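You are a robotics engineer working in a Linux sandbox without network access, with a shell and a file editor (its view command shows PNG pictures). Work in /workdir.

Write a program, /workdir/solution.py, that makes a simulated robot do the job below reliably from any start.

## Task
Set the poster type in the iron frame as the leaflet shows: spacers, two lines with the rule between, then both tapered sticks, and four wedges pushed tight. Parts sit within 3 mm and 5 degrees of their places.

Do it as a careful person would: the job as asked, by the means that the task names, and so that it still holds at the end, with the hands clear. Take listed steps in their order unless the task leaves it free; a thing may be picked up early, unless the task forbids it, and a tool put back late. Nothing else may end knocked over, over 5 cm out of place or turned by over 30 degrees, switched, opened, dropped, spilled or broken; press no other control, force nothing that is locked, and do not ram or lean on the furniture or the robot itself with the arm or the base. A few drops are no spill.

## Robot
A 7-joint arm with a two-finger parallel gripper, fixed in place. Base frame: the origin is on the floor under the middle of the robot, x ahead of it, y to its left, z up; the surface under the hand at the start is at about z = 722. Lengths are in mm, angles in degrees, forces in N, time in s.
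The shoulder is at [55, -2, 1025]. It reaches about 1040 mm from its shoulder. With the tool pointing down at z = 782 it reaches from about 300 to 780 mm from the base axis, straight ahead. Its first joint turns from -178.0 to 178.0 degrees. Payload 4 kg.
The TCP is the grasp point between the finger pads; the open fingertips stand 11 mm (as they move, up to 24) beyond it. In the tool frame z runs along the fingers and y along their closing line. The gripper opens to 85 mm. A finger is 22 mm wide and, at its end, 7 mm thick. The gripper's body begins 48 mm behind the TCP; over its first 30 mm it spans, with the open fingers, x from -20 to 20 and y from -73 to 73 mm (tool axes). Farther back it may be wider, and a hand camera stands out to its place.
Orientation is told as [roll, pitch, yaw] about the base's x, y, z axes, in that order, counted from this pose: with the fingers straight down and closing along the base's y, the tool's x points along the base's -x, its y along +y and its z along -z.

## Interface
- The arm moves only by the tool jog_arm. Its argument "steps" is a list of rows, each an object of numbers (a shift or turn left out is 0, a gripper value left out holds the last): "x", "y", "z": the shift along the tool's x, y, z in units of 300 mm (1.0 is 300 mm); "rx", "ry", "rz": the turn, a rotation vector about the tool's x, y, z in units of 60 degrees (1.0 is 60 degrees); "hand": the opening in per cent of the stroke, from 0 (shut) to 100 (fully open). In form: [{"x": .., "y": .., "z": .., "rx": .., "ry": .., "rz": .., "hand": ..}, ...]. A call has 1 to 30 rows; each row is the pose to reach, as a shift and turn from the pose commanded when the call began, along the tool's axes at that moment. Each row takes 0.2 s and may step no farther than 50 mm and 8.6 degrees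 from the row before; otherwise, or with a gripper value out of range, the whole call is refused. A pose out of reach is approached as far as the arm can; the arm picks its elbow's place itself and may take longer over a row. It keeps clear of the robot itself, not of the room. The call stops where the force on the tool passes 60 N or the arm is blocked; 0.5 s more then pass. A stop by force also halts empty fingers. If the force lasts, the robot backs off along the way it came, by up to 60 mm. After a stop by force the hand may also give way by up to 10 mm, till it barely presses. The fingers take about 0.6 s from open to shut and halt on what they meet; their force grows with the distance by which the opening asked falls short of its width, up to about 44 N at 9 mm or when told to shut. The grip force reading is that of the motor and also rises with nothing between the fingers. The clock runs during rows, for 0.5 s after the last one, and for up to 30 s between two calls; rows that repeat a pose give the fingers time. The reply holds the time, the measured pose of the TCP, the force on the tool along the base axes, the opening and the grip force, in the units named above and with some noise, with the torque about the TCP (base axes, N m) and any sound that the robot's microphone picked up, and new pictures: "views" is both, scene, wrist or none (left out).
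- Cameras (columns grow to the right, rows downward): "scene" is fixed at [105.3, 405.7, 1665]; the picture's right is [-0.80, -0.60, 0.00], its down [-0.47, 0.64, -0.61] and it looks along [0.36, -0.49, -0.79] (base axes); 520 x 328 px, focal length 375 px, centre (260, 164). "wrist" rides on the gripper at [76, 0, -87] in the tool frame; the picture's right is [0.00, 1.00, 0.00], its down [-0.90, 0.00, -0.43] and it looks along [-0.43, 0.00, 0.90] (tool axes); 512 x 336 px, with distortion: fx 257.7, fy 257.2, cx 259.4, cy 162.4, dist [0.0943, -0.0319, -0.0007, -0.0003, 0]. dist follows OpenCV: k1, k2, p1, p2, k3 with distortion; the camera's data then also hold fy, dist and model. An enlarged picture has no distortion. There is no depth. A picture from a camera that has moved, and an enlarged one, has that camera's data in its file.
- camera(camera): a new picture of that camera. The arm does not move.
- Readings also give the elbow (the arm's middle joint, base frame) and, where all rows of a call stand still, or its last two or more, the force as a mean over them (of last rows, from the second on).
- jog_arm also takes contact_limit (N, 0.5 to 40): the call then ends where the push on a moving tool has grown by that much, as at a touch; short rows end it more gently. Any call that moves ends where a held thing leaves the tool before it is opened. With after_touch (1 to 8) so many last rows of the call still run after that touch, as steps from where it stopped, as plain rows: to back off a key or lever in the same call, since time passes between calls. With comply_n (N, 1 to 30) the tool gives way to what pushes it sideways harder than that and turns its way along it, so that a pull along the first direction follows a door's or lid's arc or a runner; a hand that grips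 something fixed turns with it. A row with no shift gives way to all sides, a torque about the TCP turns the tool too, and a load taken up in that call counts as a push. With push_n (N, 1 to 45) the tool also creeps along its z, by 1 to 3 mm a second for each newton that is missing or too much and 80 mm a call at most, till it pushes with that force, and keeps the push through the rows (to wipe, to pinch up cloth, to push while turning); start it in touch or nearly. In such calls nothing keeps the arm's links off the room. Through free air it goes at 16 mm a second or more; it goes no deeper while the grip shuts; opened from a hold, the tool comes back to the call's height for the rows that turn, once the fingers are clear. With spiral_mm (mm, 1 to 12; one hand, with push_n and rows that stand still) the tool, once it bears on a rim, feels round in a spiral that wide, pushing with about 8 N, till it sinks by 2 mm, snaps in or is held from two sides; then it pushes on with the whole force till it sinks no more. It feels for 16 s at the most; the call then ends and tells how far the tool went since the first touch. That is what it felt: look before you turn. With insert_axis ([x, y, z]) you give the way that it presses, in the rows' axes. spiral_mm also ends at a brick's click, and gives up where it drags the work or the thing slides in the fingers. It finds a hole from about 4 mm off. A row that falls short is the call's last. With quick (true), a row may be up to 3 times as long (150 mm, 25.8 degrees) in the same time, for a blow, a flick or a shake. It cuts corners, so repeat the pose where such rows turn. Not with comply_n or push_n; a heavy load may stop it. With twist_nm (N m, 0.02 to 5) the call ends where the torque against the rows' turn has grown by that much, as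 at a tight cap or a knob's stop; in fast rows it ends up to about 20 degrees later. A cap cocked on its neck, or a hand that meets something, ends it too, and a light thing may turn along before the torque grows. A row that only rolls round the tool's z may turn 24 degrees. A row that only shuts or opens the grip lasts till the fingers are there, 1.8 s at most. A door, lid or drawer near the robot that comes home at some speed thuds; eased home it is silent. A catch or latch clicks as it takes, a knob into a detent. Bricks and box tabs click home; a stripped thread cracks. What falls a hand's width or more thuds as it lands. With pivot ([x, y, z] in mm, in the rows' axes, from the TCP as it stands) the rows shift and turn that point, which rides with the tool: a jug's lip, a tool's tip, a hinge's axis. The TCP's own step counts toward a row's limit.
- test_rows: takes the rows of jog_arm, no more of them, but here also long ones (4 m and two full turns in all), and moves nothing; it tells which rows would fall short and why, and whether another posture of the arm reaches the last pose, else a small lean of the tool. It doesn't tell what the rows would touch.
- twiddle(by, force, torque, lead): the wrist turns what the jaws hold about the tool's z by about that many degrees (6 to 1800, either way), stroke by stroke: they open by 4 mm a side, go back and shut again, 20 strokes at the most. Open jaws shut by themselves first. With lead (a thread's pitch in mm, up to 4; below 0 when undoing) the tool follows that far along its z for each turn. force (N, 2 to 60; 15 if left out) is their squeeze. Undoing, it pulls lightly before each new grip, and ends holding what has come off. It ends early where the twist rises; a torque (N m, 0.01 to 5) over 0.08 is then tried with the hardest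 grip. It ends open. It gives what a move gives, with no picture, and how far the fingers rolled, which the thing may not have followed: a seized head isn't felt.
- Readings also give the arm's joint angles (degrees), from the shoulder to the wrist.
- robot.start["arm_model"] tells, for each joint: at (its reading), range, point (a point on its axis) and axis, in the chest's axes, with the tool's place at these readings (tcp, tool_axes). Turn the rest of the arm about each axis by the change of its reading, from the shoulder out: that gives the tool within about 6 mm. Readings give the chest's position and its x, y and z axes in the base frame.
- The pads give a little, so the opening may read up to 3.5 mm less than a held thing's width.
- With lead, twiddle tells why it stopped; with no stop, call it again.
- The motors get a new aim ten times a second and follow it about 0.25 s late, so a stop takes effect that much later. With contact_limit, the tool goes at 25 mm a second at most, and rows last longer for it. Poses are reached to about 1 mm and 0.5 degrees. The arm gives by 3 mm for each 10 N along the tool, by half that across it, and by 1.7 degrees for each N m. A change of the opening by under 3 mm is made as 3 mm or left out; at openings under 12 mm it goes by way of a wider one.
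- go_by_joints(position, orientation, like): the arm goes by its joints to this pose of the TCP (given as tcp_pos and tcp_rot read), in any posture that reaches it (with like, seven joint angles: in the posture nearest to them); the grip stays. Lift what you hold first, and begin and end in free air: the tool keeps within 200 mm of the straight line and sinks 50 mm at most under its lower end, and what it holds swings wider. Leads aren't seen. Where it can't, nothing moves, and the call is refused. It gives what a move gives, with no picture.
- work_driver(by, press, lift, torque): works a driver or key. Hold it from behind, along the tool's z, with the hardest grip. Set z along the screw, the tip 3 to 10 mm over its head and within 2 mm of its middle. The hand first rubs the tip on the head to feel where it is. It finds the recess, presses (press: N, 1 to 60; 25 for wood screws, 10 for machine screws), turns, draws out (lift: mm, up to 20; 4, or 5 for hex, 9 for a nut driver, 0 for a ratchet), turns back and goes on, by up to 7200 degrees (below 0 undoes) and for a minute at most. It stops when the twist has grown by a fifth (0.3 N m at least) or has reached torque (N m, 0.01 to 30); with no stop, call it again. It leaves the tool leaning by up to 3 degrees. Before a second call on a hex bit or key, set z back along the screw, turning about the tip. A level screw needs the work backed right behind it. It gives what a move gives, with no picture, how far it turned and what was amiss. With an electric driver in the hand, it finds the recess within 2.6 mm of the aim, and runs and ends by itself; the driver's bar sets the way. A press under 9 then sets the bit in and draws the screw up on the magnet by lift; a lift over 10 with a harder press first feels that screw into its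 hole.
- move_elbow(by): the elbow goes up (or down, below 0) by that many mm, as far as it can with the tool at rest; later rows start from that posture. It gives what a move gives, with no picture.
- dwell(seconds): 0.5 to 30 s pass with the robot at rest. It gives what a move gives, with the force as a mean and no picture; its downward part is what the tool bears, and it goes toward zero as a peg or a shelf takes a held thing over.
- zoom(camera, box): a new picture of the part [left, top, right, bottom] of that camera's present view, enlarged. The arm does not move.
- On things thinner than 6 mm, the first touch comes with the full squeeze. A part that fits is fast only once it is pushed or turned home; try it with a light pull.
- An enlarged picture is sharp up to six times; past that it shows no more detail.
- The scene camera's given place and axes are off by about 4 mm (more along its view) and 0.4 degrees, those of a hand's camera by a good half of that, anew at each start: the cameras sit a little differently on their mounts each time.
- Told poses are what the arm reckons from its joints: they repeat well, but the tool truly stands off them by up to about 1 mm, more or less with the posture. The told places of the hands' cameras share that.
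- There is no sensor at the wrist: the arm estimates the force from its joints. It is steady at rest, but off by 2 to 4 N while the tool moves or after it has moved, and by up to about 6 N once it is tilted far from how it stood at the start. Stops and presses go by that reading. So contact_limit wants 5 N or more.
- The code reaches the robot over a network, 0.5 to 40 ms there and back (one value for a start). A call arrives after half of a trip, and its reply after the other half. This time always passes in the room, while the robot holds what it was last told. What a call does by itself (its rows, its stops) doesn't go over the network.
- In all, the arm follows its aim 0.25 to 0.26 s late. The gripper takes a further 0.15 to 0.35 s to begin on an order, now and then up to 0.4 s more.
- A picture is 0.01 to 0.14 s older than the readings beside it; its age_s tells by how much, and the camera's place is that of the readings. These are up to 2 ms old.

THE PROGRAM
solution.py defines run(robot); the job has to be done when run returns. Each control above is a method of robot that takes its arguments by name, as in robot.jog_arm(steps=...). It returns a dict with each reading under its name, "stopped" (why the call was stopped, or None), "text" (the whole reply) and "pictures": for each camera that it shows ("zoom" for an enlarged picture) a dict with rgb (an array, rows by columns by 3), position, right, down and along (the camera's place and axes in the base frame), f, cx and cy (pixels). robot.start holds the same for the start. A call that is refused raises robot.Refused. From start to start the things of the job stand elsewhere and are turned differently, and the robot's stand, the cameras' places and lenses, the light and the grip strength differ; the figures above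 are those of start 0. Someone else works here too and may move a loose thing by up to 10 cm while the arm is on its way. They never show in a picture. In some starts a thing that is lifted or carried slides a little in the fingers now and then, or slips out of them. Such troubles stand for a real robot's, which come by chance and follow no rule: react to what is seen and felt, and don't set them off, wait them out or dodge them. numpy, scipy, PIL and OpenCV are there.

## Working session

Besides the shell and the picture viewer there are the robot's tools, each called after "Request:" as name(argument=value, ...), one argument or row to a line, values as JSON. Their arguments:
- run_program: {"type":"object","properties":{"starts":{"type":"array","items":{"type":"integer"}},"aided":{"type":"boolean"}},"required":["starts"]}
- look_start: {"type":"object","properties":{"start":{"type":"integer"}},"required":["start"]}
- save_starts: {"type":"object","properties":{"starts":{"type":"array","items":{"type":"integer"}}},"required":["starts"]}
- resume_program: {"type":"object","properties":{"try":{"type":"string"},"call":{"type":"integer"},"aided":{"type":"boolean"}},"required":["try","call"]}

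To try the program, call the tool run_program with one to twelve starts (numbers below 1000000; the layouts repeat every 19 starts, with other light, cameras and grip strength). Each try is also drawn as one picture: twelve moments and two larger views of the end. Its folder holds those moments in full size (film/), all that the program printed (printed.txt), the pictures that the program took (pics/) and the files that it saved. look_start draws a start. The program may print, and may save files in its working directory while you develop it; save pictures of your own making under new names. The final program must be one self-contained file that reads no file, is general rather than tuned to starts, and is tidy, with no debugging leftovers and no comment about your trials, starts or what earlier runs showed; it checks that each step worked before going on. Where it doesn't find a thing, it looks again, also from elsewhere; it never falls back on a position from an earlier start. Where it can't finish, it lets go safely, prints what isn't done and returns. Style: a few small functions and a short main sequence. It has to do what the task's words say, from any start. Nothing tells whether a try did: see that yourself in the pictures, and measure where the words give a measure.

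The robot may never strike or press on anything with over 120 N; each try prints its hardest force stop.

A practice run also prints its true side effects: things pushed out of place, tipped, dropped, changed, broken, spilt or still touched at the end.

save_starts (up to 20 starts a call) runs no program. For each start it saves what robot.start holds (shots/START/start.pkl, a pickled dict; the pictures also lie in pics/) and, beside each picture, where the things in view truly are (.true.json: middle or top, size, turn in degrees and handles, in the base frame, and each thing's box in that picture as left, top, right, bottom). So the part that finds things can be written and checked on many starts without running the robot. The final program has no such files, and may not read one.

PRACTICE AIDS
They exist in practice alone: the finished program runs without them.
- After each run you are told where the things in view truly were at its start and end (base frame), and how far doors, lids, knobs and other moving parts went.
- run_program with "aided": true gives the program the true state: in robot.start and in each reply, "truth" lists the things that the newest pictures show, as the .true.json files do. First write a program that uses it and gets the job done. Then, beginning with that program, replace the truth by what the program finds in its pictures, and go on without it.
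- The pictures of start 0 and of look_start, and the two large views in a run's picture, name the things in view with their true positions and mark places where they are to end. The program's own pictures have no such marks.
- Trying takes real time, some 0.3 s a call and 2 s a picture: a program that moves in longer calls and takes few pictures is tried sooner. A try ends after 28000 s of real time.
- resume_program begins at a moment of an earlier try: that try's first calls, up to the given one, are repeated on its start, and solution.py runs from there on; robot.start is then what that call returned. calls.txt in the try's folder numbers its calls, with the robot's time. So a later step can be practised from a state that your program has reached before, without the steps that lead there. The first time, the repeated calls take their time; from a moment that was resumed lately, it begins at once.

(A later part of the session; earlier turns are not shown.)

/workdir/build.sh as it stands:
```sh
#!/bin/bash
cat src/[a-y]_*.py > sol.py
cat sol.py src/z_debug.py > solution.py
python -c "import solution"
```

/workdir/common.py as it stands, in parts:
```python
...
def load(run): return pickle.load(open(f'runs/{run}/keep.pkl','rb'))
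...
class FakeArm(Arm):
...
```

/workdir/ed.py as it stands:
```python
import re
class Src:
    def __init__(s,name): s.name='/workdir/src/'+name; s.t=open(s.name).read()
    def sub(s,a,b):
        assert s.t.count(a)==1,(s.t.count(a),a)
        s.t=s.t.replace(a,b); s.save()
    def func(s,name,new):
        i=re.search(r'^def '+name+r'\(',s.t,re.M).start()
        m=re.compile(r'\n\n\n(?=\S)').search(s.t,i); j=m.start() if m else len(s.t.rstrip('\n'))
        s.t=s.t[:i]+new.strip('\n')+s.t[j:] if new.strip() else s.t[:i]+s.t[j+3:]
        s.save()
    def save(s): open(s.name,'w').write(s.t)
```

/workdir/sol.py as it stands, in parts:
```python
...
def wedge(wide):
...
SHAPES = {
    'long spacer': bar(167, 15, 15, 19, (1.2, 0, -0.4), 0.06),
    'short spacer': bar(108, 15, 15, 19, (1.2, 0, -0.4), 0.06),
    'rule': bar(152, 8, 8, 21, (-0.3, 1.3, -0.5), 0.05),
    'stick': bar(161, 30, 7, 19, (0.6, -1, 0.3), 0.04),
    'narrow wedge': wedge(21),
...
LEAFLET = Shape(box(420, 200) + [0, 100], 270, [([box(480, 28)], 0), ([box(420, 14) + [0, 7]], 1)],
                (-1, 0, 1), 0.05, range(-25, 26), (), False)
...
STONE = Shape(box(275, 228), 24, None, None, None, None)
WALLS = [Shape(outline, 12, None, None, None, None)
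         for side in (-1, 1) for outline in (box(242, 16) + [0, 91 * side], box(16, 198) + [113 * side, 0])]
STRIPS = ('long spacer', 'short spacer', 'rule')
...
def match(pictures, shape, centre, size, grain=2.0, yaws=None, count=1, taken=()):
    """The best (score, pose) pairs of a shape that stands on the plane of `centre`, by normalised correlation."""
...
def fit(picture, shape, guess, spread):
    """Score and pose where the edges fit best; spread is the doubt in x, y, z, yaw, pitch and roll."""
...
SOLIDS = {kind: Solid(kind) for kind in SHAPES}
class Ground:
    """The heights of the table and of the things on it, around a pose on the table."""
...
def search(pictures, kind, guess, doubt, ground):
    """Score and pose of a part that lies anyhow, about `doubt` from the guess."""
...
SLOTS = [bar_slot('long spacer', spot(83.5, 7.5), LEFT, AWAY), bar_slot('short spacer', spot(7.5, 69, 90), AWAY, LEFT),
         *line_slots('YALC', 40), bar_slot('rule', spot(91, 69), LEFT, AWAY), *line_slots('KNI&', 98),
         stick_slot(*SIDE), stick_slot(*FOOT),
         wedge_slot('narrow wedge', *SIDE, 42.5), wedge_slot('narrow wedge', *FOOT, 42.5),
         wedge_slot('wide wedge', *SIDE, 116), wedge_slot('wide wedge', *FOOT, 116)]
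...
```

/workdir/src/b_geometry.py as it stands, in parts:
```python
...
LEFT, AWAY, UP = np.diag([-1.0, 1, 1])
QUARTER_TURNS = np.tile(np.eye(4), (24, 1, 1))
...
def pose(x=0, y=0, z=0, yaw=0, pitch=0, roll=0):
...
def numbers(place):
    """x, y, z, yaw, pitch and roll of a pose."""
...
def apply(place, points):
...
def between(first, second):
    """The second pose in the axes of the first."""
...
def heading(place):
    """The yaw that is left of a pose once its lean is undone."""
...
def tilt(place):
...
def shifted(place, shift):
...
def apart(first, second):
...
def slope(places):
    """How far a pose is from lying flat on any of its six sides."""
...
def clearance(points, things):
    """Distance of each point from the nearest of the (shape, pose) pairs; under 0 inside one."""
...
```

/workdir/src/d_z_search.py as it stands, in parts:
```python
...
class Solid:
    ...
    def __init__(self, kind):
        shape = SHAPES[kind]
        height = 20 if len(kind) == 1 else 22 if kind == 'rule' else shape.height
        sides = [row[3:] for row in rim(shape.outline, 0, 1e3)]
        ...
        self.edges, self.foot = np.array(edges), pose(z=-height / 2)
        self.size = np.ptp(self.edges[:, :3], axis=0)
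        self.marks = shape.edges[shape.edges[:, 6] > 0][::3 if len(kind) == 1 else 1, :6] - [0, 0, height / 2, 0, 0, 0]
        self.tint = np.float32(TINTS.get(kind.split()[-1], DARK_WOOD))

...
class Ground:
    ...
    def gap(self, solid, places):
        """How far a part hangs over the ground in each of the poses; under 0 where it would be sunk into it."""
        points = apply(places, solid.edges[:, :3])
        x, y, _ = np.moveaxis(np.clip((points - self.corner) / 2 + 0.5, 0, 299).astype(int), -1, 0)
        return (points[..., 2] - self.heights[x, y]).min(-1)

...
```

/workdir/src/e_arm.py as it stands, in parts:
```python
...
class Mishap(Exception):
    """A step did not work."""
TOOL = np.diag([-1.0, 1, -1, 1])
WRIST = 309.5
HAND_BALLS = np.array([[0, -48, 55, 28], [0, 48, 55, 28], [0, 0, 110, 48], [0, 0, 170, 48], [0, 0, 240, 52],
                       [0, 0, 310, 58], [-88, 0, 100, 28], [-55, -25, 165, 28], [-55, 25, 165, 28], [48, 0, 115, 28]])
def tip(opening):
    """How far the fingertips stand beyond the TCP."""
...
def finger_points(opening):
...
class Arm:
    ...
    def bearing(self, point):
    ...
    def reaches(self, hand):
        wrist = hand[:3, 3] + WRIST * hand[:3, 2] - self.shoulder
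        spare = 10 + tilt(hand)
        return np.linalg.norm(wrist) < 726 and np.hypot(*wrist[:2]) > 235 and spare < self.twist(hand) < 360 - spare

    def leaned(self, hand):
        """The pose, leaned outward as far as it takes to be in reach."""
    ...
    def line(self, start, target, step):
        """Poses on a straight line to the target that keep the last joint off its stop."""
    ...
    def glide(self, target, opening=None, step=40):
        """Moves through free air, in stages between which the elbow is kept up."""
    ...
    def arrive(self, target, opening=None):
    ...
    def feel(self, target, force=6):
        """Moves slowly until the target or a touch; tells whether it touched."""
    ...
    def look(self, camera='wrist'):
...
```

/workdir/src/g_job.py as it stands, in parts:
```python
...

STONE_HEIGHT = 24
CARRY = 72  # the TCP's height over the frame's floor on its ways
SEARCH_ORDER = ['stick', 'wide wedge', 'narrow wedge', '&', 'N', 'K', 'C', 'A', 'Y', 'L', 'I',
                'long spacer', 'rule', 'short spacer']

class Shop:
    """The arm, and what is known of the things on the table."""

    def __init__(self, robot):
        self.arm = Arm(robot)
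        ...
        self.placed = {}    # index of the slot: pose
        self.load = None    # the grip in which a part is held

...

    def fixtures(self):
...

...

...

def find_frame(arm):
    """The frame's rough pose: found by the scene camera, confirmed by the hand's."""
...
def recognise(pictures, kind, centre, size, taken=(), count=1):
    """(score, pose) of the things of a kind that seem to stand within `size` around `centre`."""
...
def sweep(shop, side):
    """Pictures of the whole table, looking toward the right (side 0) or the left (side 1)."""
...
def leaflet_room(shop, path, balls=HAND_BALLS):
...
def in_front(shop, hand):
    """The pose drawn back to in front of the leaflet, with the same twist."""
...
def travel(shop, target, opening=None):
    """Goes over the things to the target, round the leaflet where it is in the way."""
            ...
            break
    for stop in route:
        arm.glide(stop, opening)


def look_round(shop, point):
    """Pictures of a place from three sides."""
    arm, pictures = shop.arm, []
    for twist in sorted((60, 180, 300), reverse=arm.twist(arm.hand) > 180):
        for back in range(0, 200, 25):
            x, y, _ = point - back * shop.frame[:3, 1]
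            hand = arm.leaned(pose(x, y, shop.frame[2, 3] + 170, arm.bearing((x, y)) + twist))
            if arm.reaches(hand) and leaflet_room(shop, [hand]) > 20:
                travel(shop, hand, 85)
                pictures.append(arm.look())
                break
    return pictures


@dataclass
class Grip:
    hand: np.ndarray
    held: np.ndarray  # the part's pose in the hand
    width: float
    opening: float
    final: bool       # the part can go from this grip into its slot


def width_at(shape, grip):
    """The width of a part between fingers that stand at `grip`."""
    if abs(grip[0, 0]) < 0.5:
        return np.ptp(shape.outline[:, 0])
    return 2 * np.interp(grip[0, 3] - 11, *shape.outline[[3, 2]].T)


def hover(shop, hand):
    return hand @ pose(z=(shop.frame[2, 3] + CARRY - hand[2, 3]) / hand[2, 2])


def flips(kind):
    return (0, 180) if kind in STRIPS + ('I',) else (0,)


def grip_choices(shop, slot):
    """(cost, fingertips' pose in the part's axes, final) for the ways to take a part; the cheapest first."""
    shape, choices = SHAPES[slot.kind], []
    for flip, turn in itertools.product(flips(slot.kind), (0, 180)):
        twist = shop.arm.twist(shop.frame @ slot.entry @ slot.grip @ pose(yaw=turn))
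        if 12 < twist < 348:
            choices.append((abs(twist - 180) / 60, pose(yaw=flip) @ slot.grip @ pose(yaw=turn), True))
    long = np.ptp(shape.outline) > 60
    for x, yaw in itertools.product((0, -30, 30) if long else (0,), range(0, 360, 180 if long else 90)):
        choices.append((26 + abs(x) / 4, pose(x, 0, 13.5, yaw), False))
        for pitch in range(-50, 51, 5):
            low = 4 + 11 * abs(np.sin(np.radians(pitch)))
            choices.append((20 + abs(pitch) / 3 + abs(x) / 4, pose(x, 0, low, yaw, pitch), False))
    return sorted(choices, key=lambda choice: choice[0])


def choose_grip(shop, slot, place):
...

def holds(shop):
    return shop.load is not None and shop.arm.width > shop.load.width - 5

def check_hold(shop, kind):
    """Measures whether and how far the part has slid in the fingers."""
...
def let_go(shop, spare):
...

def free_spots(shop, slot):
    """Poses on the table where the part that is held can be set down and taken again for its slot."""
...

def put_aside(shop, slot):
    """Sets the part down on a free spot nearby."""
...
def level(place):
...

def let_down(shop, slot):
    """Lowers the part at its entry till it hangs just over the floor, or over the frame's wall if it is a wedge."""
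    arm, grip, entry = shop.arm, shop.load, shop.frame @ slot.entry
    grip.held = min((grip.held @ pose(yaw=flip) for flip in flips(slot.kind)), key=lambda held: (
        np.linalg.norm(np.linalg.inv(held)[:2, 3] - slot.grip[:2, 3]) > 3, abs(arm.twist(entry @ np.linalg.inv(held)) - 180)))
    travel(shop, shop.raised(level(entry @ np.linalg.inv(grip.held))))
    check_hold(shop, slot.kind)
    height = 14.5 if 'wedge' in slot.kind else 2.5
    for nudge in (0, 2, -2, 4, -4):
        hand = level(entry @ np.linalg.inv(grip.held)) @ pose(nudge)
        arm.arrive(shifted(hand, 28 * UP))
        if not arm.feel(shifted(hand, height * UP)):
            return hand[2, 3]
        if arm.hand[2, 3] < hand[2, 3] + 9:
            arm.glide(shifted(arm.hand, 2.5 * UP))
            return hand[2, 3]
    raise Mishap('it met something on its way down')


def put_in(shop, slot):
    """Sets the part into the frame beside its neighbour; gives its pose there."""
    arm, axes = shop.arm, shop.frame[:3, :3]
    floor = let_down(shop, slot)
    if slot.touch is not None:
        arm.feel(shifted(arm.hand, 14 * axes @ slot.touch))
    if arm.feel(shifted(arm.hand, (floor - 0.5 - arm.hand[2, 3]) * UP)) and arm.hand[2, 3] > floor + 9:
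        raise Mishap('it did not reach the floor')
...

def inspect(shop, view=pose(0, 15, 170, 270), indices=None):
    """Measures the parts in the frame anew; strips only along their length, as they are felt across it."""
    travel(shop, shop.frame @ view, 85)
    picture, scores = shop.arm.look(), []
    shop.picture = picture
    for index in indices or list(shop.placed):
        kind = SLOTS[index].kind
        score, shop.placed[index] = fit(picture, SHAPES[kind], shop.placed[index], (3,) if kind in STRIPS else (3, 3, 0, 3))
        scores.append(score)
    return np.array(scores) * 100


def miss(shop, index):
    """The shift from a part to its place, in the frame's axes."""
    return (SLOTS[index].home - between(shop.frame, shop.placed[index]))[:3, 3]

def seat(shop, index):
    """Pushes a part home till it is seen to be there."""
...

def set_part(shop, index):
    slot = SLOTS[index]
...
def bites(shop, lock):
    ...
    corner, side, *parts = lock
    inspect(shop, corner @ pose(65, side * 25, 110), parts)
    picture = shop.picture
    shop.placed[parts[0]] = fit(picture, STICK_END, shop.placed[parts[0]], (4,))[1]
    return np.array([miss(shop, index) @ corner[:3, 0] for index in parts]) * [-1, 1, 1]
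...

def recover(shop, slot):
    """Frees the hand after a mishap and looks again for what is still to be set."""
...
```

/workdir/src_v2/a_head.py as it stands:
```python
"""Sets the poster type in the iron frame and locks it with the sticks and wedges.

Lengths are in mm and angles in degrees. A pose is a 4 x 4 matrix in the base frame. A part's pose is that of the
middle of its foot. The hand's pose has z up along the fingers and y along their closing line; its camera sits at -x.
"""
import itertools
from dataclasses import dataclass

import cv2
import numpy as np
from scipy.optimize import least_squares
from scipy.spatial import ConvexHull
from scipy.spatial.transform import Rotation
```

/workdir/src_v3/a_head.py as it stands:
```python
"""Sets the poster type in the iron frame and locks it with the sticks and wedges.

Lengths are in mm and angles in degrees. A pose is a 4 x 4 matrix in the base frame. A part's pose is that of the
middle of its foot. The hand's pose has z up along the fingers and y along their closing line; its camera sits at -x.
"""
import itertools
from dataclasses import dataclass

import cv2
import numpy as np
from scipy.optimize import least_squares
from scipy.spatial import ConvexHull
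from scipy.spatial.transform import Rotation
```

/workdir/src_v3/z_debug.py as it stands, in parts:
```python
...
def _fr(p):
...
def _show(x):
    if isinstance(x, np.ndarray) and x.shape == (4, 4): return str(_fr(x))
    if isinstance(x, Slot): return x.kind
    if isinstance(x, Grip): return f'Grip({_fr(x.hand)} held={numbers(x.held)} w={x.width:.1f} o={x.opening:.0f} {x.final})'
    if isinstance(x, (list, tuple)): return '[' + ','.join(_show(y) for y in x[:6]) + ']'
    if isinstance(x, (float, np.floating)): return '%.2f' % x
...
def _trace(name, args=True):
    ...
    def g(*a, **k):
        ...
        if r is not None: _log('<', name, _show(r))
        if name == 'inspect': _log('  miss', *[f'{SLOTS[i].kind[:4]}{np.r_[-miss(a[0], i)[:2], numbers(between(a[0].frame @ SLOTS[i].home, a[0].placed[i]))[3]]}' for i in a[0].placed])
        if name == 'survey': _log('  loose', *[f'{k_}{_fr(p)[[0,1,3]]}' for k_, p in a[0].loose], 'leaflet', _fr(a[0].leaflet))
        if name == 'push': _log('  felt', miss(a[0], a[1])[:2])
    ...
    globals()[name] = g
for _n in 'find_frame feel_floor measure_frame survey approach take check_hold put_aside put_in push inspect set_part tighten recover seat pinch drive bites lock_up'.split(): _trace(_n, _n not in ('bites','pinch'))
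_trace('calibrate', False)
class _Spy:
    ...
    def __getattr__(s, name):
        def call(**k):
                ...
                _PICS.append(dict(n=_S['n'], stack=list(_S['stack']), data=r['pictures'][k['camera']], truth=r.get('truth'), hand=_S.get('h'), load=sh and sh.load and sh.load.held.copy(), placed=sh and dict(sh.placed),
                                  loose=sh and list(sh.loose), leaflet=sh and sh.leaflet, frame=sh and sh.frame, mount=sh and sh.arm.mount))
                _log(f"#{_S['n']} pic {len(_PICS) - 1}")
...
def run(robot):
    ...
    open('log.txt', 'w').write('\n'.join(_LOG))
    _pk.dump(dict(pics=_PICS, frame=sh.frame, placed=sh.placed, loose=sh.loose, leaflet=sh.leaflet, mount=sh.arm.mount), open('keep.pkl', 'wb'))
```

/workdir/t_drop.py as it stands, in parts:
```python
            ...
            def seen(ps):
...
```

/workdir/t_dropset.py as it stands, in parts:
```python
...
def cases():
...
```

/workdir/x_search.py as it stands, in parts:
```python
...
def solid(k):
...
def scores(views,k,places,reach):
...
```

```bash
cd /workdir && python - <<'E'
from ed import *
a=Src('e_arm.py')
a.sub("WRIST = 309.5","UPPER_ARM, FOREARM, WRIST = 421, 314, 309.5")
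a.sub('''        spare = 10 + tilt(hand)
        return np.linalg.norm(wrist) < 726 and np.hypot(*wrist[:2]) > 235 and spare < self.twist(hand) < 360 - spare
''','''        span, spare = np.linalg.norm(wrist), 10 + tilt(hand)
        if not (span < 726 and np.hypot(*wrist[:2]) > 235 and spare < self.twist(hand) < 360 - spare):
            return False
        sag = np.degrees(np.arccos((FOREARM ** 2 + span ** 2 - UPPER_ARM ** 2) / (2 * FOREARM * span)) - np.arcsin(wrist[2] / span))
        along, aside, up = hand[:3, 2] @ pose(yaw=self.bearing(wrist + self.shoulder), pitch=sag)[:3, :3]
        return along < 0.35 and up > 0.6 * abs(aside)  # the wrist bends down from the forearm, and not too far
''')
j=Src('g_job.py')
i=j.t.index('class Shop:'); k=j.t.index('def find_frame')
j.t=j.t[:i]+'''@dataclass(eq=False)
class Part:
    kind: str
    place: np.ndarray
    sure: bool = True  # nothing has happened to it since it was measured

    def stands(self):
        return self.sure and tilt(self.place) < 4


class Shop:
    """The arm, and what is known of the things on the table."""

    def __init__(self, robot):
        self.arm = Arm(robot)
        self.frame = self.leaflet = None
        self.loose = []     # the parts that are still to be set
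        self.placed = {}    # index of the slot: pose
        self.load = None    # the grip in which a part is held

    def on_table(self, x=0, y=0, yaw=0):
        return self.frame @ pose(x, y, -STONE_HEIGHT, yaw)

    def fixtures(self):
        return ([(STONE, self.on_table()), (LEAFLET, self.leaflet)] + [(wall, self.frame) for wall in WALLS]
                + [(SHAPES[SLOTS[index].kind], place) for index, place in self.placed.items()])

    def obstacles(self, but=()):
        return self.fixtures() + [(SHAPES[part.kind], part.place) for part in self.loose if part not in but]

    def ground(self, part):
        return Ground(pose(*part.place[:2, 3], self.on_table()[2, 3]), self.obstacles(but=[part]))

    def raised(self, hand):
        """The pose at the height where the hand and its load pass over all the parts."""
        tops = [apply(part.place, SHAPES[part.kind].corners)[:, 2].max() for part in self.loose if not part.stands()]
        hang = 38
        if self.load:
            hang = max(hang, hand[2, 3] - apply(hand @ self.load.held, SHAPES[self.load.slot.kind].corners)[:, 2].min())
        return shifted(hand, UP * (max(tops + [self.frame[2, 3] + 23]) + 11 + hang - hand[2, 3]))


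'''+j.t[k:]; j.save()
j.sub("CARRY = 72  # the TCP's height over the frame's floor on its ways\n","")
j.func('survey','''
def sightings(sweeps, kind, centre, size, taken, count):
    """Up to `count` poses where things of a kind stand, the best first."""
    places = []
    found = [sighting for pictures in sweeps for sighting in recognise(pictures, kind, centre, size, taken, count + 1)]
    for _, place in sorted(found, key=lambda sighting: -sighting[0]):
        if clearance(place[None, :3, 3], taken + [(SHAPES[kind], other) for other in places]) > 6:
            places.append(place)
    return places[:count]


def trace(shop, sweeps, part):
    """Looks for a part that is no longer as it was: anywhere on the table, and near where it was last."""
    taken = shop.obstacles(but=[other for other in shop.loose if not other.sure])
    standing = sightings(sweeps, part.kind, shop.on_table(-40, 40), TABLE, taken, 1)
    found = [search(sweeps[0] + sweeps[1], part.kind, place, doubt, shop.ground(Part(part.kind, place), part))
             for place, doubt in [(part.place, 35)] + [(place, 5) for place in standing]]
    score, place = max(found, key=lambda sighting: sighting[0])
    if score > 0.2:
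        part.place = place


def survey(shop):
    """Finds all that is not yet placed. The table is seen from two sides, as things may glare from one."""
    sweeps = sweep(shop, 0), sweep(shop, 1)
    score, leaflet = match(sweeps[0] + sweeps[1], LEAFLET, shop.on_table(0, 200), (400, 160))[0]
    if score > 0.6:
        shop.leaflet = leaflet
    if shop.leaflet is None:
        raise Mishap('the leaflet was not found')
    for part in shop.loose:
        places = part.stands() and sightings(sweeps, part.kind, part.place, (40, 40), shop.obstacles(but=[part]), 1)
        part.place, part.sure = places[0] if places else part.place, bool(places)
    wanted = Counter(slot.kind for index, slot in enumerate(SLOTS) if index not in shop.placed)
    wanted -= Counter(part.kind for part in shop.loose)
    for kind in sorted(wanted, key=SEARCH_ORDER.index):
        places = sightings(sweeps, kind, shop.on_table(-40, 40), TABLE, shop.obstacles(), wanted[kind])
        shop.loose += [Part(kind, place) for place in places]
    for part in shop.loose:
        if not part.sure:
            trace(shop, sweeps, part)
''')
j.sub("shop.ground(Part(part.kind, place), part)","shop.ground(place, part)")
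j.sub('''    def ground(self, part):
        return Ground(pose(*part.place[:2, 3], self.on_table()[2, 3]), self.obstacles(but=[part]))''','''    def ground(self, near, part):
        return Ground(pose(*near[:2, 3], self.on_table()[2, 3]), self.obstacles(but=[part]))''')
j.sub("STONE_HEIGHT = 24\n","STONE_HEIGHT = 24\nTABLE = 1140, 600\n")
j.sub('''    for stop in route:
        arm.glide(stop, opening)
''','''    lift = max(shop.raised(hand)[2, 3] - hand[2, 3] for hand in path)
    if lift > 8:
        route = [shifted(stop, lift * UP) for stop in [arm.hand] + route] + [target]
    for stop in route:
        arm.glide(stop, opening)
''')
j.func('look_round','''
def look_round(shop, point):
    """Close pictures of a place from three sides."""
    arm, pictures = shop.arm, []
    for twist in sorted((60, 180, 300), reverse=arm.twist(arm.hand) > 180):
        view = shifted(shop.raised(pose(*point, arm.bearing(point) + twist) @ pose(20, 100)), 35 * UP)
        for back in range(0, 250, 25):
            hand = arm.leaned(shifted(view, -back * shop.frame[:3, 1]))
            if arm.reaches(hand) and leaflet_room(shop, [hand]) > 20:
                travel(shop, hand, 85)
                pictures.append(arm.look())
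                break
    return pictures


def examine(shop, part):
    """Measures from close by how a part lies."""
    pictures = look_round(shop, apply(part.place, SHAPES[part.kind].corners).mean(0))
    if len(pictures) < 2:
        raise Mishap('it cannot be seen from close by')
    score, place = search(pictures, part.kind, part.place, 10, shop.ground(part.place, part))
    if score < 0.25:
        raise Mishap('it was not found')
    part.place, part.sure = place, True
''')
i=j.t.index('@dataclass\nclass Grip'); k=j.t.index('def holds')
j.t=j.t[:i]+'''@dataclass
class Grip:
    slot: Slot
    hand: np.ndarray
    held: np.ndarray  # the part's pose in the hand
    width: float
    opening: float
    rest: np.ndarray  # the part's pose over a spot of the table, if it is set down from this grip
    final: bool       # the part can go from this grip into its slot


def width_at(shape, tips):
    """The width of a part between fingertips that stand at a pose in its axes."""
    if abs(tips[1, 1]) < 0.5:
        return np.ptp(shape.corners @ tips[:3, 1])
    return 2 * np.interp(tips[0, 3] - 11, *shape.outline[[3, 2]].T)


def hover(shop, hand):
    return hand @ pose(z=(shop.raised(hand)[2, 3] - hand[2, 3]) / hand[2, 2])


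def flips(kind):
    return (0, 180) if kind in STRIPS + ('I',) else (0,)


def resting(kind, turn):
    """A part's pose with its middle over the origin and its lowest corner at height 0, once it is turned."""
    corners = apply(turn, SHAPES[kind].corners)
    return shifted(turn, -np.r_[corners[:, :2].mean(0), corners[:, 2].min()])


def turns_left(kind, rest):
    """The quarter turns that it takes to stand a part up. A long one is too long to grip by its ends: it goes by one."""
    x, _, z = rest[2, :3].round()
    if z > 0:
        return 0
    if SOLIDS[kind].size[0] > 60:
        return 1 if x > 0 or x < 0 and kind in STRIPS else 2
    return 1 if z == 0 else 2


def final_grips(shop, slot):
    """(cost, fingertips' pose in the part's axes, rest) for the grips from which a part can go into its slot."""
    for flip, turn in itertools.product(flips(slot.kind), (0, 180)):
        twist = shop.arm.twist(shop.frame @ slot.entry @ slot.grip @ pose(yaw=turn))
        if 12 < twist < 348:
            yield abs(twist - 180) / 60, pose(yaw=flip) @ slot.grip @ pose(yaw=turn), pose()


def plain_grips(kind, rest):
    """The same for the grips, closing along y, that set a part down again on the side that it lies on."""
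    length, _, height = np.ptp(apply(rest, SHAPES[kind].corners), axis=0)
    for x in (0, -30, 30) if length > 60 else (0,):
        yield 26 + abs(x) / 4, np.linalg.inv(rest) @ pose(x, 0, max(height - 8, height * 0.7)), rest
        for pitch in range(-50, 51, 5):
            low = max(min(4, height / 4) + 11 * abs(np.sin(np.radians(pitch))), height / 2 - 8)
            yield 20 + abs(pitch) / 3 + abs(x) / 4, np.linalg.inv(rest) @ pose(x, 0, low, 0, pitch), rest


def turning_grips(kind, rest):
    """The same for the slanting grips that set it down a quarter turn on, slanting the other way."""
    length, _, height = np.ptp(apply(rest, SHAPES[kind].corners), axis=0)
    for side, pitch in itertools.product((-1, 1), (35, 45, 55)):
        sine, cosine = np.sin(np.radians(pitch)), np.cos(np.radians(pitch))
        x = max(min(4, length / 4) + 11 * cosine - length / 2, -8)
        z = max(min(4, height / 4) + 11 * sine, height / 2 - 8)
        yield 35, np.linalg.inv(rest) @ pose(side * x, 0, z, 0, side * pitch), resting(kind, pose(pitch=-90 * side) @ rest)


def grip_choices(shop, slot, place):
    """(cost, fingertips' pose in the part's axes, rest, final) for the ways to take a part; the cheapest first."""
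    choices = [(*grip, True) for grip in final_grips(shop, slot) if tilt(place) < 4]
    for rest in [resting(slot.kind, turn) for turn in QUARTER_TURNS if turn[2, :3] @ place[2, :3] > 0.5]:
        grips = [*plain_grips(slot.kind, rest), *turning_grips(slot.kind, rest)]
        choices += [(cost + 100 * turns_left(slot.kind, end), tips, end, False)
                    for cost, tips, end in grips if end is rest or slope(place) < 6]
    return sorted(choices, key=lambda choice: choice[0])


def hand_room(shop, hand, obstacles):
    """The least distance of the hand's body from the things and the table, and on its way there from the leaflet."""
    balls, above = apply(hand, HAND_BALLS[:, :3]), shop.raised(hand)
    gaps = np.minimum(clearance(balls, obstacles), balls[:, 2] - shop.on_table()[2, 3] - 12) - HAND_BALLS[:, 3]
    return min(gaps.min(), leaflet_room(shop, [hover(shop, hand)] + shop.arm.line(above, in_front(shop, above), 20)))


def choose_grip(shop, slot, part, limit=np.inf):
    """The cost and the best grip for a part; None for the grip if there is none that costs less than the limit."""
    arm, obstacles, best = shop.arm, shop.obstacles(but=[part]), (limit, None)
    for cost, tips, rest, final in grip_choices(shop, slot, part.place):
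        width = width_at(SHAPES[slot.kind], tips)
        centred = part.place @ tips @ pose(z=tip(min(width, 85)))
        if cost > best[0] or width > 60 or tilt(centred) > 58:
            continue
        if not all(map(arm.reaches, (centred, hover(shop, centred), shop.raised(centred)))):
            continue
        for extra, spare, aside in ((0, 14, 0), (3, 7, 0), (12, 32, -13), (12, 32, 13)):
            hand = centred @ pose(0, aside)
            fingers, room = apply(hand, finger_points(width + spare)), hand_room(shop, hand, obstacles)
            gap = min(clearance(fingers, obstacles).min(), 3 * (fingers[:, 2].min() - shop.on_table()[2, 3]))
            total = cost + extra + abs(arm.twist(hand) - 180) / 60 + 12 * max(0, 3 - gap) + 4 * max(0, 12 - room)
            if total < best[0] and gap > -4 and room > -5:
                best = total, Grip(slot, hand, between(centred, part.place), width, width + spare, rest, final)
    return best


def approach(shop, slot, part):
    """Goes over a part and measures it from close by; gives the grip for it."""
    measured, seen_from = not part.stands(), None
    if not part.sure:
        examine(shop, part)
    for _ in range(4):
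        grip = choose_grip(shop, slot, part)[1]
        if grip is None:
            break
        above = hover(shop, grip.hand)
        if seen_from is not None and np.abs(numbers(between(seen_from, above))).max() < 12:
            return grip
        travel(shop, above, 85)
        if measured:
            return grip
        found = recognise([shop.arm.look()], part.kind, part.place, (50, 50))
        if not found:
            break
        part.place, seen_from = found[0][1], above
    part.sure = False
    raise Mishap('it was not found where it can be taken')


def take(shop, slot):
    """Lifts a part for the slot; one that has fallen comes first."""
    parts = [part for part in shop.loose if part.kind == slot.kind]
    if not parts:
        raise Mishap('it was not found')
    part = min(parts, key=lambda part: (part.stands(), choose_grip(shop, slot, part)[0]))
    arm, grip = shop.arm, approach(shop, slot, part)
    part.sure = False
    arm.arrive(grip.hand @ pose(z=24 / grip.hand[2, 2]), grip.opening)
    if arm.feel(grip.hand) and apart(arm.hand, grip.hand) > 3:
        raise Mishap('a finger met something')
    arm.fingers(0)
    if not (3 < arm.width and -6 < arm.width - grip.width < (2 if grip.final else 5)):
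        arm.fingers(grip.opening)
        raise Mishap('the grip missed')
    grip.held[[0, 2], 3] += between(arm.hand, grip.hand)[[0, 2], 3]
    grip.width = grip.width if grip.final else arm.width + 2
    shop.loose.remove(part)
    shop.load = grip
    arm.glide(shop.raised(arm.hand), step=20)


'''+j.t[k:]; j.save()
j.func('check_hold','''
def check_hold(shop):
    """Measures whether and how far the part has slid in the fingers."""
    arm, held, shape = shop.arm, shop.load.held, SHAPES[shop.load.slot.kind]
    if not holds(shop):
        raise Mishap('it slipped out')
    picture, axes = arm.look(), abs(held[:3, :3])
    still = fit(picture, shape, arm.hand @ held, (0.7, 0.7, 0.7, 0.7))
    slid = fit(picture, shape, shifted(arm.hand @ held, -4 * UP), (*(6, 1, 6) @ axes, 1.5, *3 * axes[1, 1::-1]))
    if slid[0] > still[0] + 0.08:
        shop.load.held = between(arm.hand, slid[1])
    return still[0], slid[0], numbers(between(arm.hand, slid[1])) - numbers(held)
''')
j.func('free_spots','''
def free_spots(shop):
    """Poses on the table where the part that is held can be set down and taken again, a step nearer to its slot."""
    arm, grip, obstacles, options = shop.arm, shop.load, shop.obstacles(), []
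    body = np.r_[apply(np.linalg.inv(SOLIDS[grip.slot.kind].foot), SOLIDS[grip.slot.kind].edges[:, :3]),
                 apply(np.linalg.inv(grip.held), finger_points(grip.width + 14))]
    for x, y, yaw in itertools.product(range(-460, 461, 30), range(-190, 91, 30), range(0, 360, 30)):
        place = shop.on_table(x, y, yaw) @ grip.rest
        hand = place @ np.linalg.inv(grip.held)
        if arm.reaches(hand) and arm.reaches(shop.raised(hand)):
            points = apply(place, body)
            gap = min(clearance(points, obstacles).min(), apply(np.linalg.inv(shop.frame), points)[:, 1].min() + 250)
            if gap > 6:
                options.append((apart(hand, arm.hand) / 20 + abs(arm.twist(hand) - 180) / 20 - min(gap, 35), place, hand))
    limit = max(9, 100 * turns_left(grip.slot.kind, grip.rest) - 50)
    for _, place, hand in sorted(options, key=lambda option: option[0]):
        if hand_room(shop, hand, obstacles) > 5 and np.linalg.norm(place[:2, 3] - arm.shoulder[:2]) < 660:
            if choose_grip(shop, grip.slot, Part(grip.slot.kind, place), limit)[1]:
                yield place, hand
''')
j.func('put_aside','''
def put_aside(shop):
    """Sets the part down on a free spot nearby."""
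    arm, grip, tried = shop.arm, shop.load, []
    for place, hand in free_spots(shop):
        if any(apart(place, other) < 100 for other in tried):
            continue
        travel(shop, shop.raised(hand))
        arm.arrive(shifted(hand, 30 * UP))
        if not arm.feel(shifted(hand, -1 * UP)) or arm.hand[2, 3] < hand[2, 3] + 15:
            if not holds(shop):
                raise Mishap('it slipped out')
            shop.loose.append(Part(grip.slot.kind, place, grip.steady))
            return let_go(shop, 14)
        tried.append(place)
        arm.glide(shop.raised(hand), step=20)
    raise Mishap('there was no free spot to set it down')
''')
j.sub("shop.loose.append(Part(grip.slot.kind, place, grip.steady))","""on_end = np.ptp(apply(place, SHAPES[grip.slot.kind].corners)[:, 2]) > 60
            shop.loose.append(Part(grip.slot.kind, place, on_end or tilt(grip.hand @ grip.held) + tilt(place) < 4))""")
j.func('let_down','''
def let_down(shop, slot):
    """Lowers the part at its entry till it hangs just over the floor, or over the frame's wall if it is a wedge."""
    arm, grip, entry = shop.arm, shop.load, shop.frame @ slot.entry
    grip.held = min((grip.held @ pose(yaw=flip) for flip in flips(slot.kind)), key=lambda held: (
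        np.linalg.norm(np.linalg.inv(held)[:2, 3] - slot.grip[:2, 3]) > 3, abs(arm.twist(entry @ np.linalg.inv(held)) - 180)))
    travel(shop, shop.raised(level(entry @ np.linalg.inv(grip.held))))
    check_hold(shop)
    height, highest = (14.5, 17.5) if 'wedge' in slot.kind else (2.5, 9)
    for nudge in (0, 2, -2, 4, -4):
        hand = level(entry @ np.linalg.inv(grip.held)) @ pose(nudge)
        arm.arrive(shifted(hand, 28 * UP))
        if not arm.feel(shifted(hand, height * UP)):
            return
        if arm.hand[2, 3] < hand[2, 3] + highest:
            return arm.glide(shifted(arm.hand, 2.5 * UP))
    raise Mishap('it met something on its way down')
''')
j.sub("    floor = let_down(shop, slot)\n","    floor = (shop.frame @ slot.entry @ np.linalg.inv(shop.load.held))[2, 3]\n    let_down(shop, slot)\n")
j.sub("and arm.hand[2, 3] > floor + 9:","and (arm.hand @ shop.load.held)[2, 3] > shop.frame[2, 3] + 9:")
j.func('inspect','''
def inspect(shop, view=pose(0, 15, 170, 270), indices=None):
    """Measures the parts in the frame anew; strips only along their length, as they are felt across it."""
    travel(shop, shop.frame @ view, 85)
    picture = shop.arm.look()
    for index in indices or shop.placed:
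        kind, place = SLOTS[index].kind, shop.placed[index]
        score, place = fit(picture, SHAPES[kind], place, (3,) if kind in STRIPS else (3, 3, 0, 3))
        if score < 0.4 and kind not in STRIPS:
            score, place = fit(picture, SHAPES[kind], shop.placed[index], (12, 12, 0, 12))
        if score > 0.4 or kind in STRIPS:
            shop.placed[index] = place
        shop.scores[index] = score
    return picture
''')
j.sub("        self.load = None    # the grip","        self.scores = {}    # index of the slot: how well the part showed there\n        self.load = None    # the grip")
j.sub('''    inspect(shop, corner @ pose(65, side * 25, 110), parts)
    picture = shop.picture
''','''    picture = inspect(shop, corner @ pose(65, side * 25, 110), parts)
''')
j.func('set_part','''
def fetch(shop, slot):
    """Takes a part, and sets it down and takes it again till it is held so that it can go into its slot."""
    for _ in range(6):
        take(shop, slot)
        if shop.load.final:
            return
        put_aside(shop)
    raise Mishap('it could not be stood up')


def set_part(shop, index):
    slot = SLOTS[index]
    if index not in shop.placed:
        fetch(shop, slot)
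        shop.placed[index] = put_in(shop, slot)
    if 'wedge' in slot.kind:
        inspect(shop)
    else:
        seat(shop, index)
''')
i=j.t.index('def recover(')
j.t=j.t[:i]+'''def free_hand(shop):
    """Lifts the hand and sets down what it still holds; notes where it lost a part."""
    arm, grip = shop.arm, shop.load
    if grip and not holds(shop):
        lost = pose(*(arm.hand @ grip.held)[:2, 3], shop.frame[2, 3])
        shop.loose.append(Part(grip.slot.kind, lost, False))
        shop.load = None
    if shop.frame is None:
        return arm.glide(shifted(arm.hand, max(0, 900 - arm.hand[2, 3]) * UP), step=20)
    arm.glide(shifted(arm.hand, max(0, shop.raised(arm.hand)[2, 3] - arm.hand[2, 3]) * UP), step=20)
    if shop.load:
        put_aside(shop)


def insist(shop, name, step, *arguments):
    """Does a step; after a mishap, frees the hand, looks over the table and tries again."""
    for attempt in range(7):
        try:
            if attempt:
                free_hand(shop)
            if attempt and shop.loose:
                survey(shop)
            return step(shop, *arguments)
        except (Mishap, shop.arm.robot.Refused) as mishap:
            print(f'{name}: {mishap}')
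    raise Mishap(f'gave up on the {name}')


def faults(shop):
    """What is not as the leaflet shows, by the last measurements."""
    for index, slot in enumerate(SLOTS):
        if index not in shop.placed:
            yield f'the {slot.kind} is not set'
        elif np.linalg.norm(miss(shop, index)) > 3 or abs(heading(between(shop.frame @ slot.home, shop.placed[index]))) > 5:
            yield f'the {slot.kind} is out of its place'


def run(robot):
    shop = Shop(robot)
    try:
        insist(shop, 'frame', measure_frame)
        insist(shop, 'table', survey)
        for index, slot in enumerate(SLOTS):
            insist(shop, slot.kind, set_part, index)
        insist(shop, 'locks', lock_up)
        inspect(shop)
    except Mishap as mishap:
        print(mishap)
    print('; '.join(faults(shop)) or 'done')
'''; j.save()
h=Src('a_head.py'); h.sub("import itertools\n","import itertools\nfrom collections import Counter\n")
z=Src('z_debug.py')
z.sub("    if isinstance(x, Slot): return x.kind\n","    if isinstance(x, Slot): return x.kind\n    if isinstance(x, Part): return f'{x.kind}{_fr(x.place)}{x.sure}'\n")
z.sub("o={x.opening:.0f} {x.final})","o={x.opening:.0f} {x.final} up={x.rest[2,:3].round()})")
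z.sub("*[f'{k_}{_fr(p)[[0,1,3]]}' for k_, p in a[0].loose]","*[f'{p.kind}{_fr(p.place)[[0,1,3]]}{\"\" if p.sure else \"?\"}' for p in a[0].loose]")
z.sub("for i in a[0].placed])\n        if name == 'survey'","for i in a[0].placed], 'scores', *[int(100*v) for v in a[0].scores.values()])\n        if name == 'survey'")
z.sub("tighten recover seat","tighten free_hand examine trace search seat")
z.sub("loose=sh and list(sh.loose)","loose=sh and [(p.kind, p.place, p.sure) for p in sh.loose]")
z.sub("placed=sh.placed, loose=sh.loose,","placed=sh.placed,")
E
./build.sh; cat x4.out
```

```text
(no output)
```

```bash
cd /workdir && python - <<'E'
from ed import *
j=Src('g_job.py')
j.sub("(14.5, 17.5) if","(13.5, 17.5) if")
j.sub('''        kind, place = SLOTS[index].kind, shop.placed[index]
        score, place = fit(picture, SHAPES[kind], place, (3,) if kind in STRIPS else (3, 3, 0, 3))
        if score < 0.4 and kind not in STRIPS:
            score, place = fit(picture, SHAPES[kind], shop.placed[index], (12, 12, 0, 12))
        if score > 0.4 or kind in STRIPS:
            shop.placed[index] = place
        shop.scores[index] = score
''','''        kind, place = SLOTS[index].kind, shop.placed[index]
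        near = fit(picture, SHAPES[kind], place, (3,) if kind in STRIPS else (3, 3, 0, 3))
        far = fit(picture, SHAPES[kind], place, (12, 12, 0, 12)) if near[0] < 0.4 and kind not in STRIPS else near
        score, found = far if far[0] > near[0] + 0.2 else near
        shop.seen[index] = score > 0.2
        shop.placed[index] = found if shop.seen[index] else place
        shop.scores[index] = score
''')
j.sub("        self.scores = {}    # index of the slot: how well the part showed there\n","        self.seen = {}      # index of the slot: whether the part showed there in the last picture\n        self.scores = {}\n")
j.sub("shop.frame[2, 3])\n        shop.loose.append(Part(grip.slot.kind, lost","shop.frame[2, 3] + 50)\n        shop.loose.append(Part(grip.slot.kind, lost")
j.sub('''            if attempt and shop.loose:
                survey(shop)
''','''            if attempt and shop.leaflet is not None:
                inspect(shop)
                survey(shop)
''')
j.sub('''        elif np.linalg.norm(miss''','''        elif not shop.seen.get(index):
            yield f'the {slot.kind} is not seen in its place'
        elif np.linalg.norm(miss''')
j.sub('''        print(mishap)
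    print(''','''        print(mishap)
        with suppress(Mishap, robot.Refused):
            free_hand(shop)
    print(''')
j.sub('''    for _, place, hand in sorted(options, key=lambda option: option[0]):
        if hand_room(shop, hand, obstacles) > 5 and np.linalg.norm(place[:2, 3] - arm.shoulder[:2]) < 660:
            if choose_grip(shop, grip.slot, Part(grip.slot.kind, place), limit)[1]:
                yield place, hand
''','''    options = [(place, hand) for _, place, hand in sorted(options, key=lambda option: option[0])[:400]
               if hand_room(shop, hand, obstacles) > 5 and np.linalg.norm(place[:2, 3] - arm.shoulder[:2]) < 660]
    yield from ((place, hand) for place, hand in options if choose_grip(shop, grip.slot, Part(grip.slot.kind, place), limit)[1])
    yield from options
''')
j.sub('''    """Poses on the table where the part that is held can be set down and taken again, a step nearer to its slot."""''','''    """Poses of the held part and of the hand for setting it down; first those where it can be taken on from."""''')
h=Src('a_head.py'); h.sub("from dataclasses","from contextlib import suppress\nfrom dataclasses")
E
./build.sh; sleep 240; cat x4.out
```

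```text
(no output)
```

```bash
cd /workdir && cat > t_chain.py <<'E'
from t_dropset import *
REF=pickle.load(open('droptruth.pkl','rb')); C=cases()
def mk(c,n):
    d=c['d']; sh=Shop.__new__(Shop); sh.arm=FakeArm(d['pics'][c['ids'][0]]['hand']); sh.frame=d['frame']; sh.leaflet=d['leaflet']; sh.load=None; sh.loose=[]
    sh.placed={i:p for i,p in d['pics'][c['ids'][0]]['placed'].items() if i<100}
    sh.loose=[Part(k,p) for k,p in d['pics'][c['ids'][0]]['loose'] if apart(p,REF[n][1])>25]
    return sh
for n in map(int,sys.argv[1:]) if sys.argv[1:] else range(len(C)):
    c=C[n]
    if not REF[n]: continue
    t=time.time(); sh=mk(c,n); k=c['kind']; slot=[s for s in SLOTS if s.kind==k][0]; P=REF[n][1]
    if P[2,2]<0 and not len(SOLIDS[k].marks): P=P@pose(0,0,19,0,0,180)
    part=Part(k,P); out=[]
    for _ in range(6):
        sh.loose.append(part); sh.load=None
        cost,g=choose_grip(sh,slot,part)
        if g is None: out.append('NOGRIP'); break
        if g.final: out.append('final'); break
        sh.loose.remove(part); sh.load=g; sh.arm.hand=sh.raised(g.hand)
        s=next(free_spots(sh),None)
        if s is None: out.append('NOSPOT'); break
        out.append(f'[{cost:.0f} {tilt(g.hand):.0f}>{tilt(s[1]):.0f}]'); part=Part(k,s[0])
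    print(n,k[:6],int(tilt(P)),*out,'%.0fs'%(time.time()-t),end=' | ',flush=True)
E
export OMP_NUM_THREADS=1; timeout 560 python t_chain.py; echo; cat x4.out
```

```text
0 L 1 final 0s | 1 stick 88 [225 2>5] [136 35>55] [120 0>0] [120 0>0] [120 0>0] [120 0>0] 33s | 2 stick 20 [21 21>0] final 6s | 3 long s 89 [135 30>55] [120 0>0] [120 0>0] [120 0>0] [120 0>0] [120 0>0] 29s | 4 & 89 [120 1>0] NOSPOT 7s | 5 narrow 0 final 0s | 6 A 90 [121 1>0] NOSPOT 7s | 7 short  45 [77 46>0] final 4s | 8 Y 89 [36 34>55] final 1s | 9 wide w 2 final 0s | 10 rule 88 [225 6>15] [135 35>55] [120 0>0] [120 0>0] [120 0>0] [120 0>0] 18s | 11 L 0 final 0s | 12 wide w 89 NOSPOT 2s | 13 stick 85 [220 5>0] [136 35>55] [36 35>55] final 10s | 14 K 152 [222 23>5] [136 35>55] [36 35>55] final 8s | 15 wide w 19 [22 19>5] final 5s | 16 long s 88 [221 12>0] [136 35>55] [120 0>0] [120 0>0] [120 0>0] [120 0>0] 25s | 20 C 31 [20 32>0] final 4s | 21 stick 20 [21 21>0] final 4s | 22 rule 89 [221 21>0] [136 35>55] [120 0>0] [121 0>0] [121 0>0] [121 0>0] 24s | 23 L 0 final 1s | 24 short  10 [21 10>0] final 5s | 25 N 179 [154 35>55] [36 35>55] final 3s | 26 K 89 [121 1>0] NOSPOT 7s | 27 C 91 [36 36>55] final 2s | 28 rule 89 [221 1>0] [136 35>55] NOSPOT 8s | 29 long s 89 [221 22>0] [136 35>55] [120 0>0] [120 0>0] [120 0>0] [120 0>0] 27s | 30 stick 89 [226 4>0] [136 35>55] NOSPOT 9s | 31 wide w 52 [22 52>0] final 3s | 32 Y 179 NOSPOT 1s | 33 A 0 final 0s | 34 stick 22 [21 23>0] final 4s | 35 stick 0 final 0s | 36 narrow 179 NOSPOT 2s | 37 N 35 [21 36>0] final 3s | 38 & 10 [21 10>0] final 3s | 40 I 90 NOSPOT 1s | 41 wide w 0 final 0s | 42 A 32 [27 12>20] final 3s | 43 wide w 2 final 0s | 44 rule 89 [212 35>55] [120 0>0] [120 0>0] [120 0>0] [120 0>0] [120 0>0] 19s | 46 narrow 89 [36 35>55] final 1s | 47 long s 21 [24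 16>10] final 3s | 54 C 90 [127 2>0] NOSPOT 6s | 55 wide w 0 final 0s | 56 A 90 NOSPOT 1s | 57 L 0 final 0s | 58 stick 0 final 0s | 59 N 92 NOSPOT 1s | 60 short  32 [21 33>0] final 3s | 61 rule 87 [232 10>0] [136 35>55] [121 0>0] [120 0>0] [120 0>0] [120 0>0] 18s | 62 Y 0 final 0s | 63 I 89 NOSPOT 1s | 64 long s 0 final 0s | 65 stick 81 [221 18>0] [136 35>55] [120 0>0] [120 0>0] [120 0>0] [120 0>0] 13s | 
time 686 median 1.0 bad: 4:&(0.35 e230>230F) 6:A(0.44 e64>64F) 7:short (0.53 e12>12) 13:stick(0.38 e12>12) 26:K(0.36 e135>135F) 42:A(0.66 e41>1) 46:narrow(0.81 e91>91F) 61:rule(0.31 e24>19) 63:I(0.47 e5>5F) 65:stick(0.48 e11>11)
[0.31 0.32 0.34 0.35 0.35 0.36 0.36 0.36 0.38 0.38 0.4  0.41 0.41 0.42 0.43 0.43 0.43 0.44 0.46 0.46 0.47 0.48 0.48 0.48 0.49 0.5  0.5  0.51 0.53 0.53 0.55 0.59 0.61 0.64 0.66 0.66 0.66 0.68 0.7
 0.7  0.73 0.73 0.75 0.77 0.77 0.78 0.8  0.81 0.94 0.96 1.03 1.03 1.06 1.09 1.1 ]
```

```bash
cd /workdir && python - <<'E'
from ed import *
s=Src('d_z_search.py')
s.sub("        self.size = np.ptp(self.edges[:, :3], axis=0)\n","        self.size = np.ptp(self.edges[:, :3], axis=0)\n        self.points = np.r_[self.edges[:, :3], np.diag(self.size) * 0.3, np.diag(self.size) * -0.3]\n")
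s.sub('''        points = apply(places, solid.edges[:, :3])
        x, y, _''','''        points = apply(places, solid.points)
        x, y, _''')
j=Src('g_job.py')
j.sub("SOLIDS[grip.slot.kind].edges[:, :3]),","SOLIDS[grip.slot.kind].points),")
E
./build.sh; cat > t_dbg.py <<'E'
from common import *
k='long spacer'
rest=resting(k,pose(pitch=-90)); print(rest, turns_left(k,rest))
for t in QUARTER_TURNS:
    if t[2,:3]@rest[2,:3]>.5:
        r=resting(k,t)
        for c,tips,end in turning_grips(k,r): print(t[1,:3],numbers(r@tips)[[0,2,4]],end[2,:3],turns_left(k,end),width_at(SHAPES[k],tips),numbers(end@tips)[[2,4]],end=' | ')
        print()
E
python t_dbg.py
```

```text
[[ 0.   0.  -1.   9.5]
 [ 0.   1.   0.   0. ]
 [ 1.   0.   0.  83.5]
 [ 0.   0.   0.   1. ]] 1
[ 0.  0. -1.] [ -5.26  75.5  -35.  ] [0. 1. 0.] 2 19.0 [12.76 55.  ] | [ 0.  0. -1.] [ -4.03  75.5  -45.  ] [0. 1. 0.] 2 19.0 [11.53 45.  ] | [ 0.  0. -1.] [ -2.56  75.5  -55.  ] [0. 1. 0.] 2 19.0 [10.06 35.  ] | [ 0.  0. -1.] [ 5.26 75.5  35.  ] [ 0. -1.  0.] 2 19.0 [ 12.76 -55.  ] | [ 0.  0. -1.] [ 4.03 75.5  45.  ] [ 0. -1.  0.] 2 19.0 [ 11.53 -45.  ] | [ 0.  0. -1.] [ 2.56 75.5  55.  ] [ 0. -1.  0.] 2 19.0 [ 10.06 -35.  ] | 
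[0. 0. 1.] [ -5.26  75.5  -35.  ] [ 0. -1.  0.] 2 19.0 [12.76 55.  ] | [0. 0. 1.] [ -4.03  75.5  -45.  ] [ 0. -1.  0.] 2 19.0 [11.53 45.  ] | [0. 0. 1.] [ -2.56  75.5  -55.  ] [ 0. -1.  0.] 2 19.0 [10.06 35.  ] | [0. 0. 1.] [ 5.26 75.5  35.  ] [0. 1. 0.] 2 19.0 [ 12.76 -55.  ] | [0. 0. 1.] [ 4.03 75.5  45.  ] [0. 1. 0.] 2 19.0 [ 11.53 -45.  ] | [0. 0. 1.] [ 2.56 75.5  55.  ] [0. 1. 0.] 2 19.0 [ 10.06 -35.  ] | 
[ 0.  1. -0.] [ -3.51  75.5  -35.  ] [0. 0. 1.] 0 15.0 [13.01 55.  ] | [ 0.  1. -0.] [ -2.28  75.5  -45.  ] [0. 0. 1.] 0 15.0 [11.78 45.  ] | [ 0.  1. -0.] [ -0.81  75.5  -55.  ] [0. 0. 1.] 0 15.0 [10.31 35.  ] | [ 0.  1. -0.] [ 3.51 75.5  35.  ] [ 0.  0. -1.] 2 15.0 [ 13.01 -55.  ] | [ 0.  1. -0.] [ 2.28 75.5  45.  ] [ 0.  0. -1.] 2 15.0 [ 11.78 -45.  ] | [ 0.  1. -0.] [ 0.81 75.5  55.  ] [ 0.  0. -1.] 2 15.0 [ 10.31 -35.  ] | 
[ 0. -1.  0.] [ -3.51  75.5  -35.  ] [ 0.  0. -1.] 2 15.0 [13.01 55.  ] | [ 0. -1.  0.] [ -2.28  75.5  -45.  ] [ 0.  0. -1.] 2 15.0 [11.78 45.  ] | [ 0. -1.  0.] [ -0.81  75.5  -55.  ] [ 0.  0. -1.] 2 15.0 [10.31 35.  ] | [ 0. -1.  0.] [ 3.51 75.5  35.  ] [0. 0. 1.] 0 15.0 [ 13.01 -55.  ] | [ 0. -1.  0.] [ 2.28 75.5  45.  ] [0. 0. 1.] 0 15.0 [ 11.78 -45.  ] | [ 0. -1.  0.] [ 0.81 75.5  55.  ] [0. 0. 1.] 0 15.0 [ 10.31 -35.  ] | 
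```

```bash
cd /workdir && python - <<'E'
from ed import *
j=Src('g_job.py')
j.sub('''        yield 35, np.linalg.inv(rest) @ pose(side * x, 0, z, 0, side * pitch), resting(kind, pose(pitch=-90 * side) @ rest)''','''        tips, end = np.linalg.inv(rest) @ pose(side * x, 0, z, 0, side * pitch), resting(kind, pose(pitch=-90 * side) @ rest)
        if (apply(end @ tips @ pose(z=20), HAND_BALLS[:, :3])[:, 2] - HAND_BALLS[:, 3]).min() > 19:
            yield 35, tips, end''')
E
./build.sh; cat > t_dbg.py <<'E'
import sys; sys.argv=sys.argv[:1]+['17']
from t_chain import *
n=29; c=C[n]; sh=mk(c,n); k=c['kind']; slot=SLOTS[0]
for x,y,yaw in ((-250,-60,0),(-250,-60,90),(-250,-60,180),(-250,-60,270)):
    part=Part(k,sh.on_table(x,y,yaw)@resting(k,pose(pitch=-90))); sh.loose=[part]
    for cost,tips,rest,final in grip_choices(sh,slot,part.place)[:6]:
        h=part.place@tips@pose(z=tip(15))
        print(yaw,cost,'%.0f %.0f'%(tilt(h),sh.arm.twist(h)),[bool(sh.arm.reaches(q)) for q in (h,hover(sh,h),sh.raised(h))],int(hand_room(sh,h,sh.obstacles([part]))))
    print(choose_grip(sh,slot,part)[0])
E
python t_dbg.py
```

```text
0 35 35 254 [True, True, True] 86
0 35 45 253 [True, True, True] 61
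0 35 55 253 [True, False, True] 34
0 35 55 73 [True, False, True] 76
0 120.0 0 166 [True, True, True] 90
0 120.0 0 346 [True, True, True] 90
36.22401899166208
90 35 35 345 [False, False, False] 76
90 35 45 345 [False, False, False] 61
90 35 55 345 [False, False, False] 34
90 35 55 165 [False, False, False] 56
90 120.0 0 256 [True, True, True] 101
90 120.0 0 76 [True, True, True] 101
120.23190193754255
180 35 35 79 [True, True, True] 62
180 35 45 79 [True, True, True] 37
180 35 55 79 [True, True, True] 10
180 35 55 259 [True, True, True] 52
180 120.0 0 346 [True, True, True] 90
180 120.0 0 166 [True, True, True] 90
36.31614486018098
270 35 35 167 [True, False, True] 76
270 35 45 167 [True, False, False] 53
270 35 55 167 [False, False, False] 34
270 35 55 347 [False, False, False] 47
270 120.0 0 76 [True, True, True] 101
270 120.0 0 256 [True, True, True] 101
120.23190193754255
```

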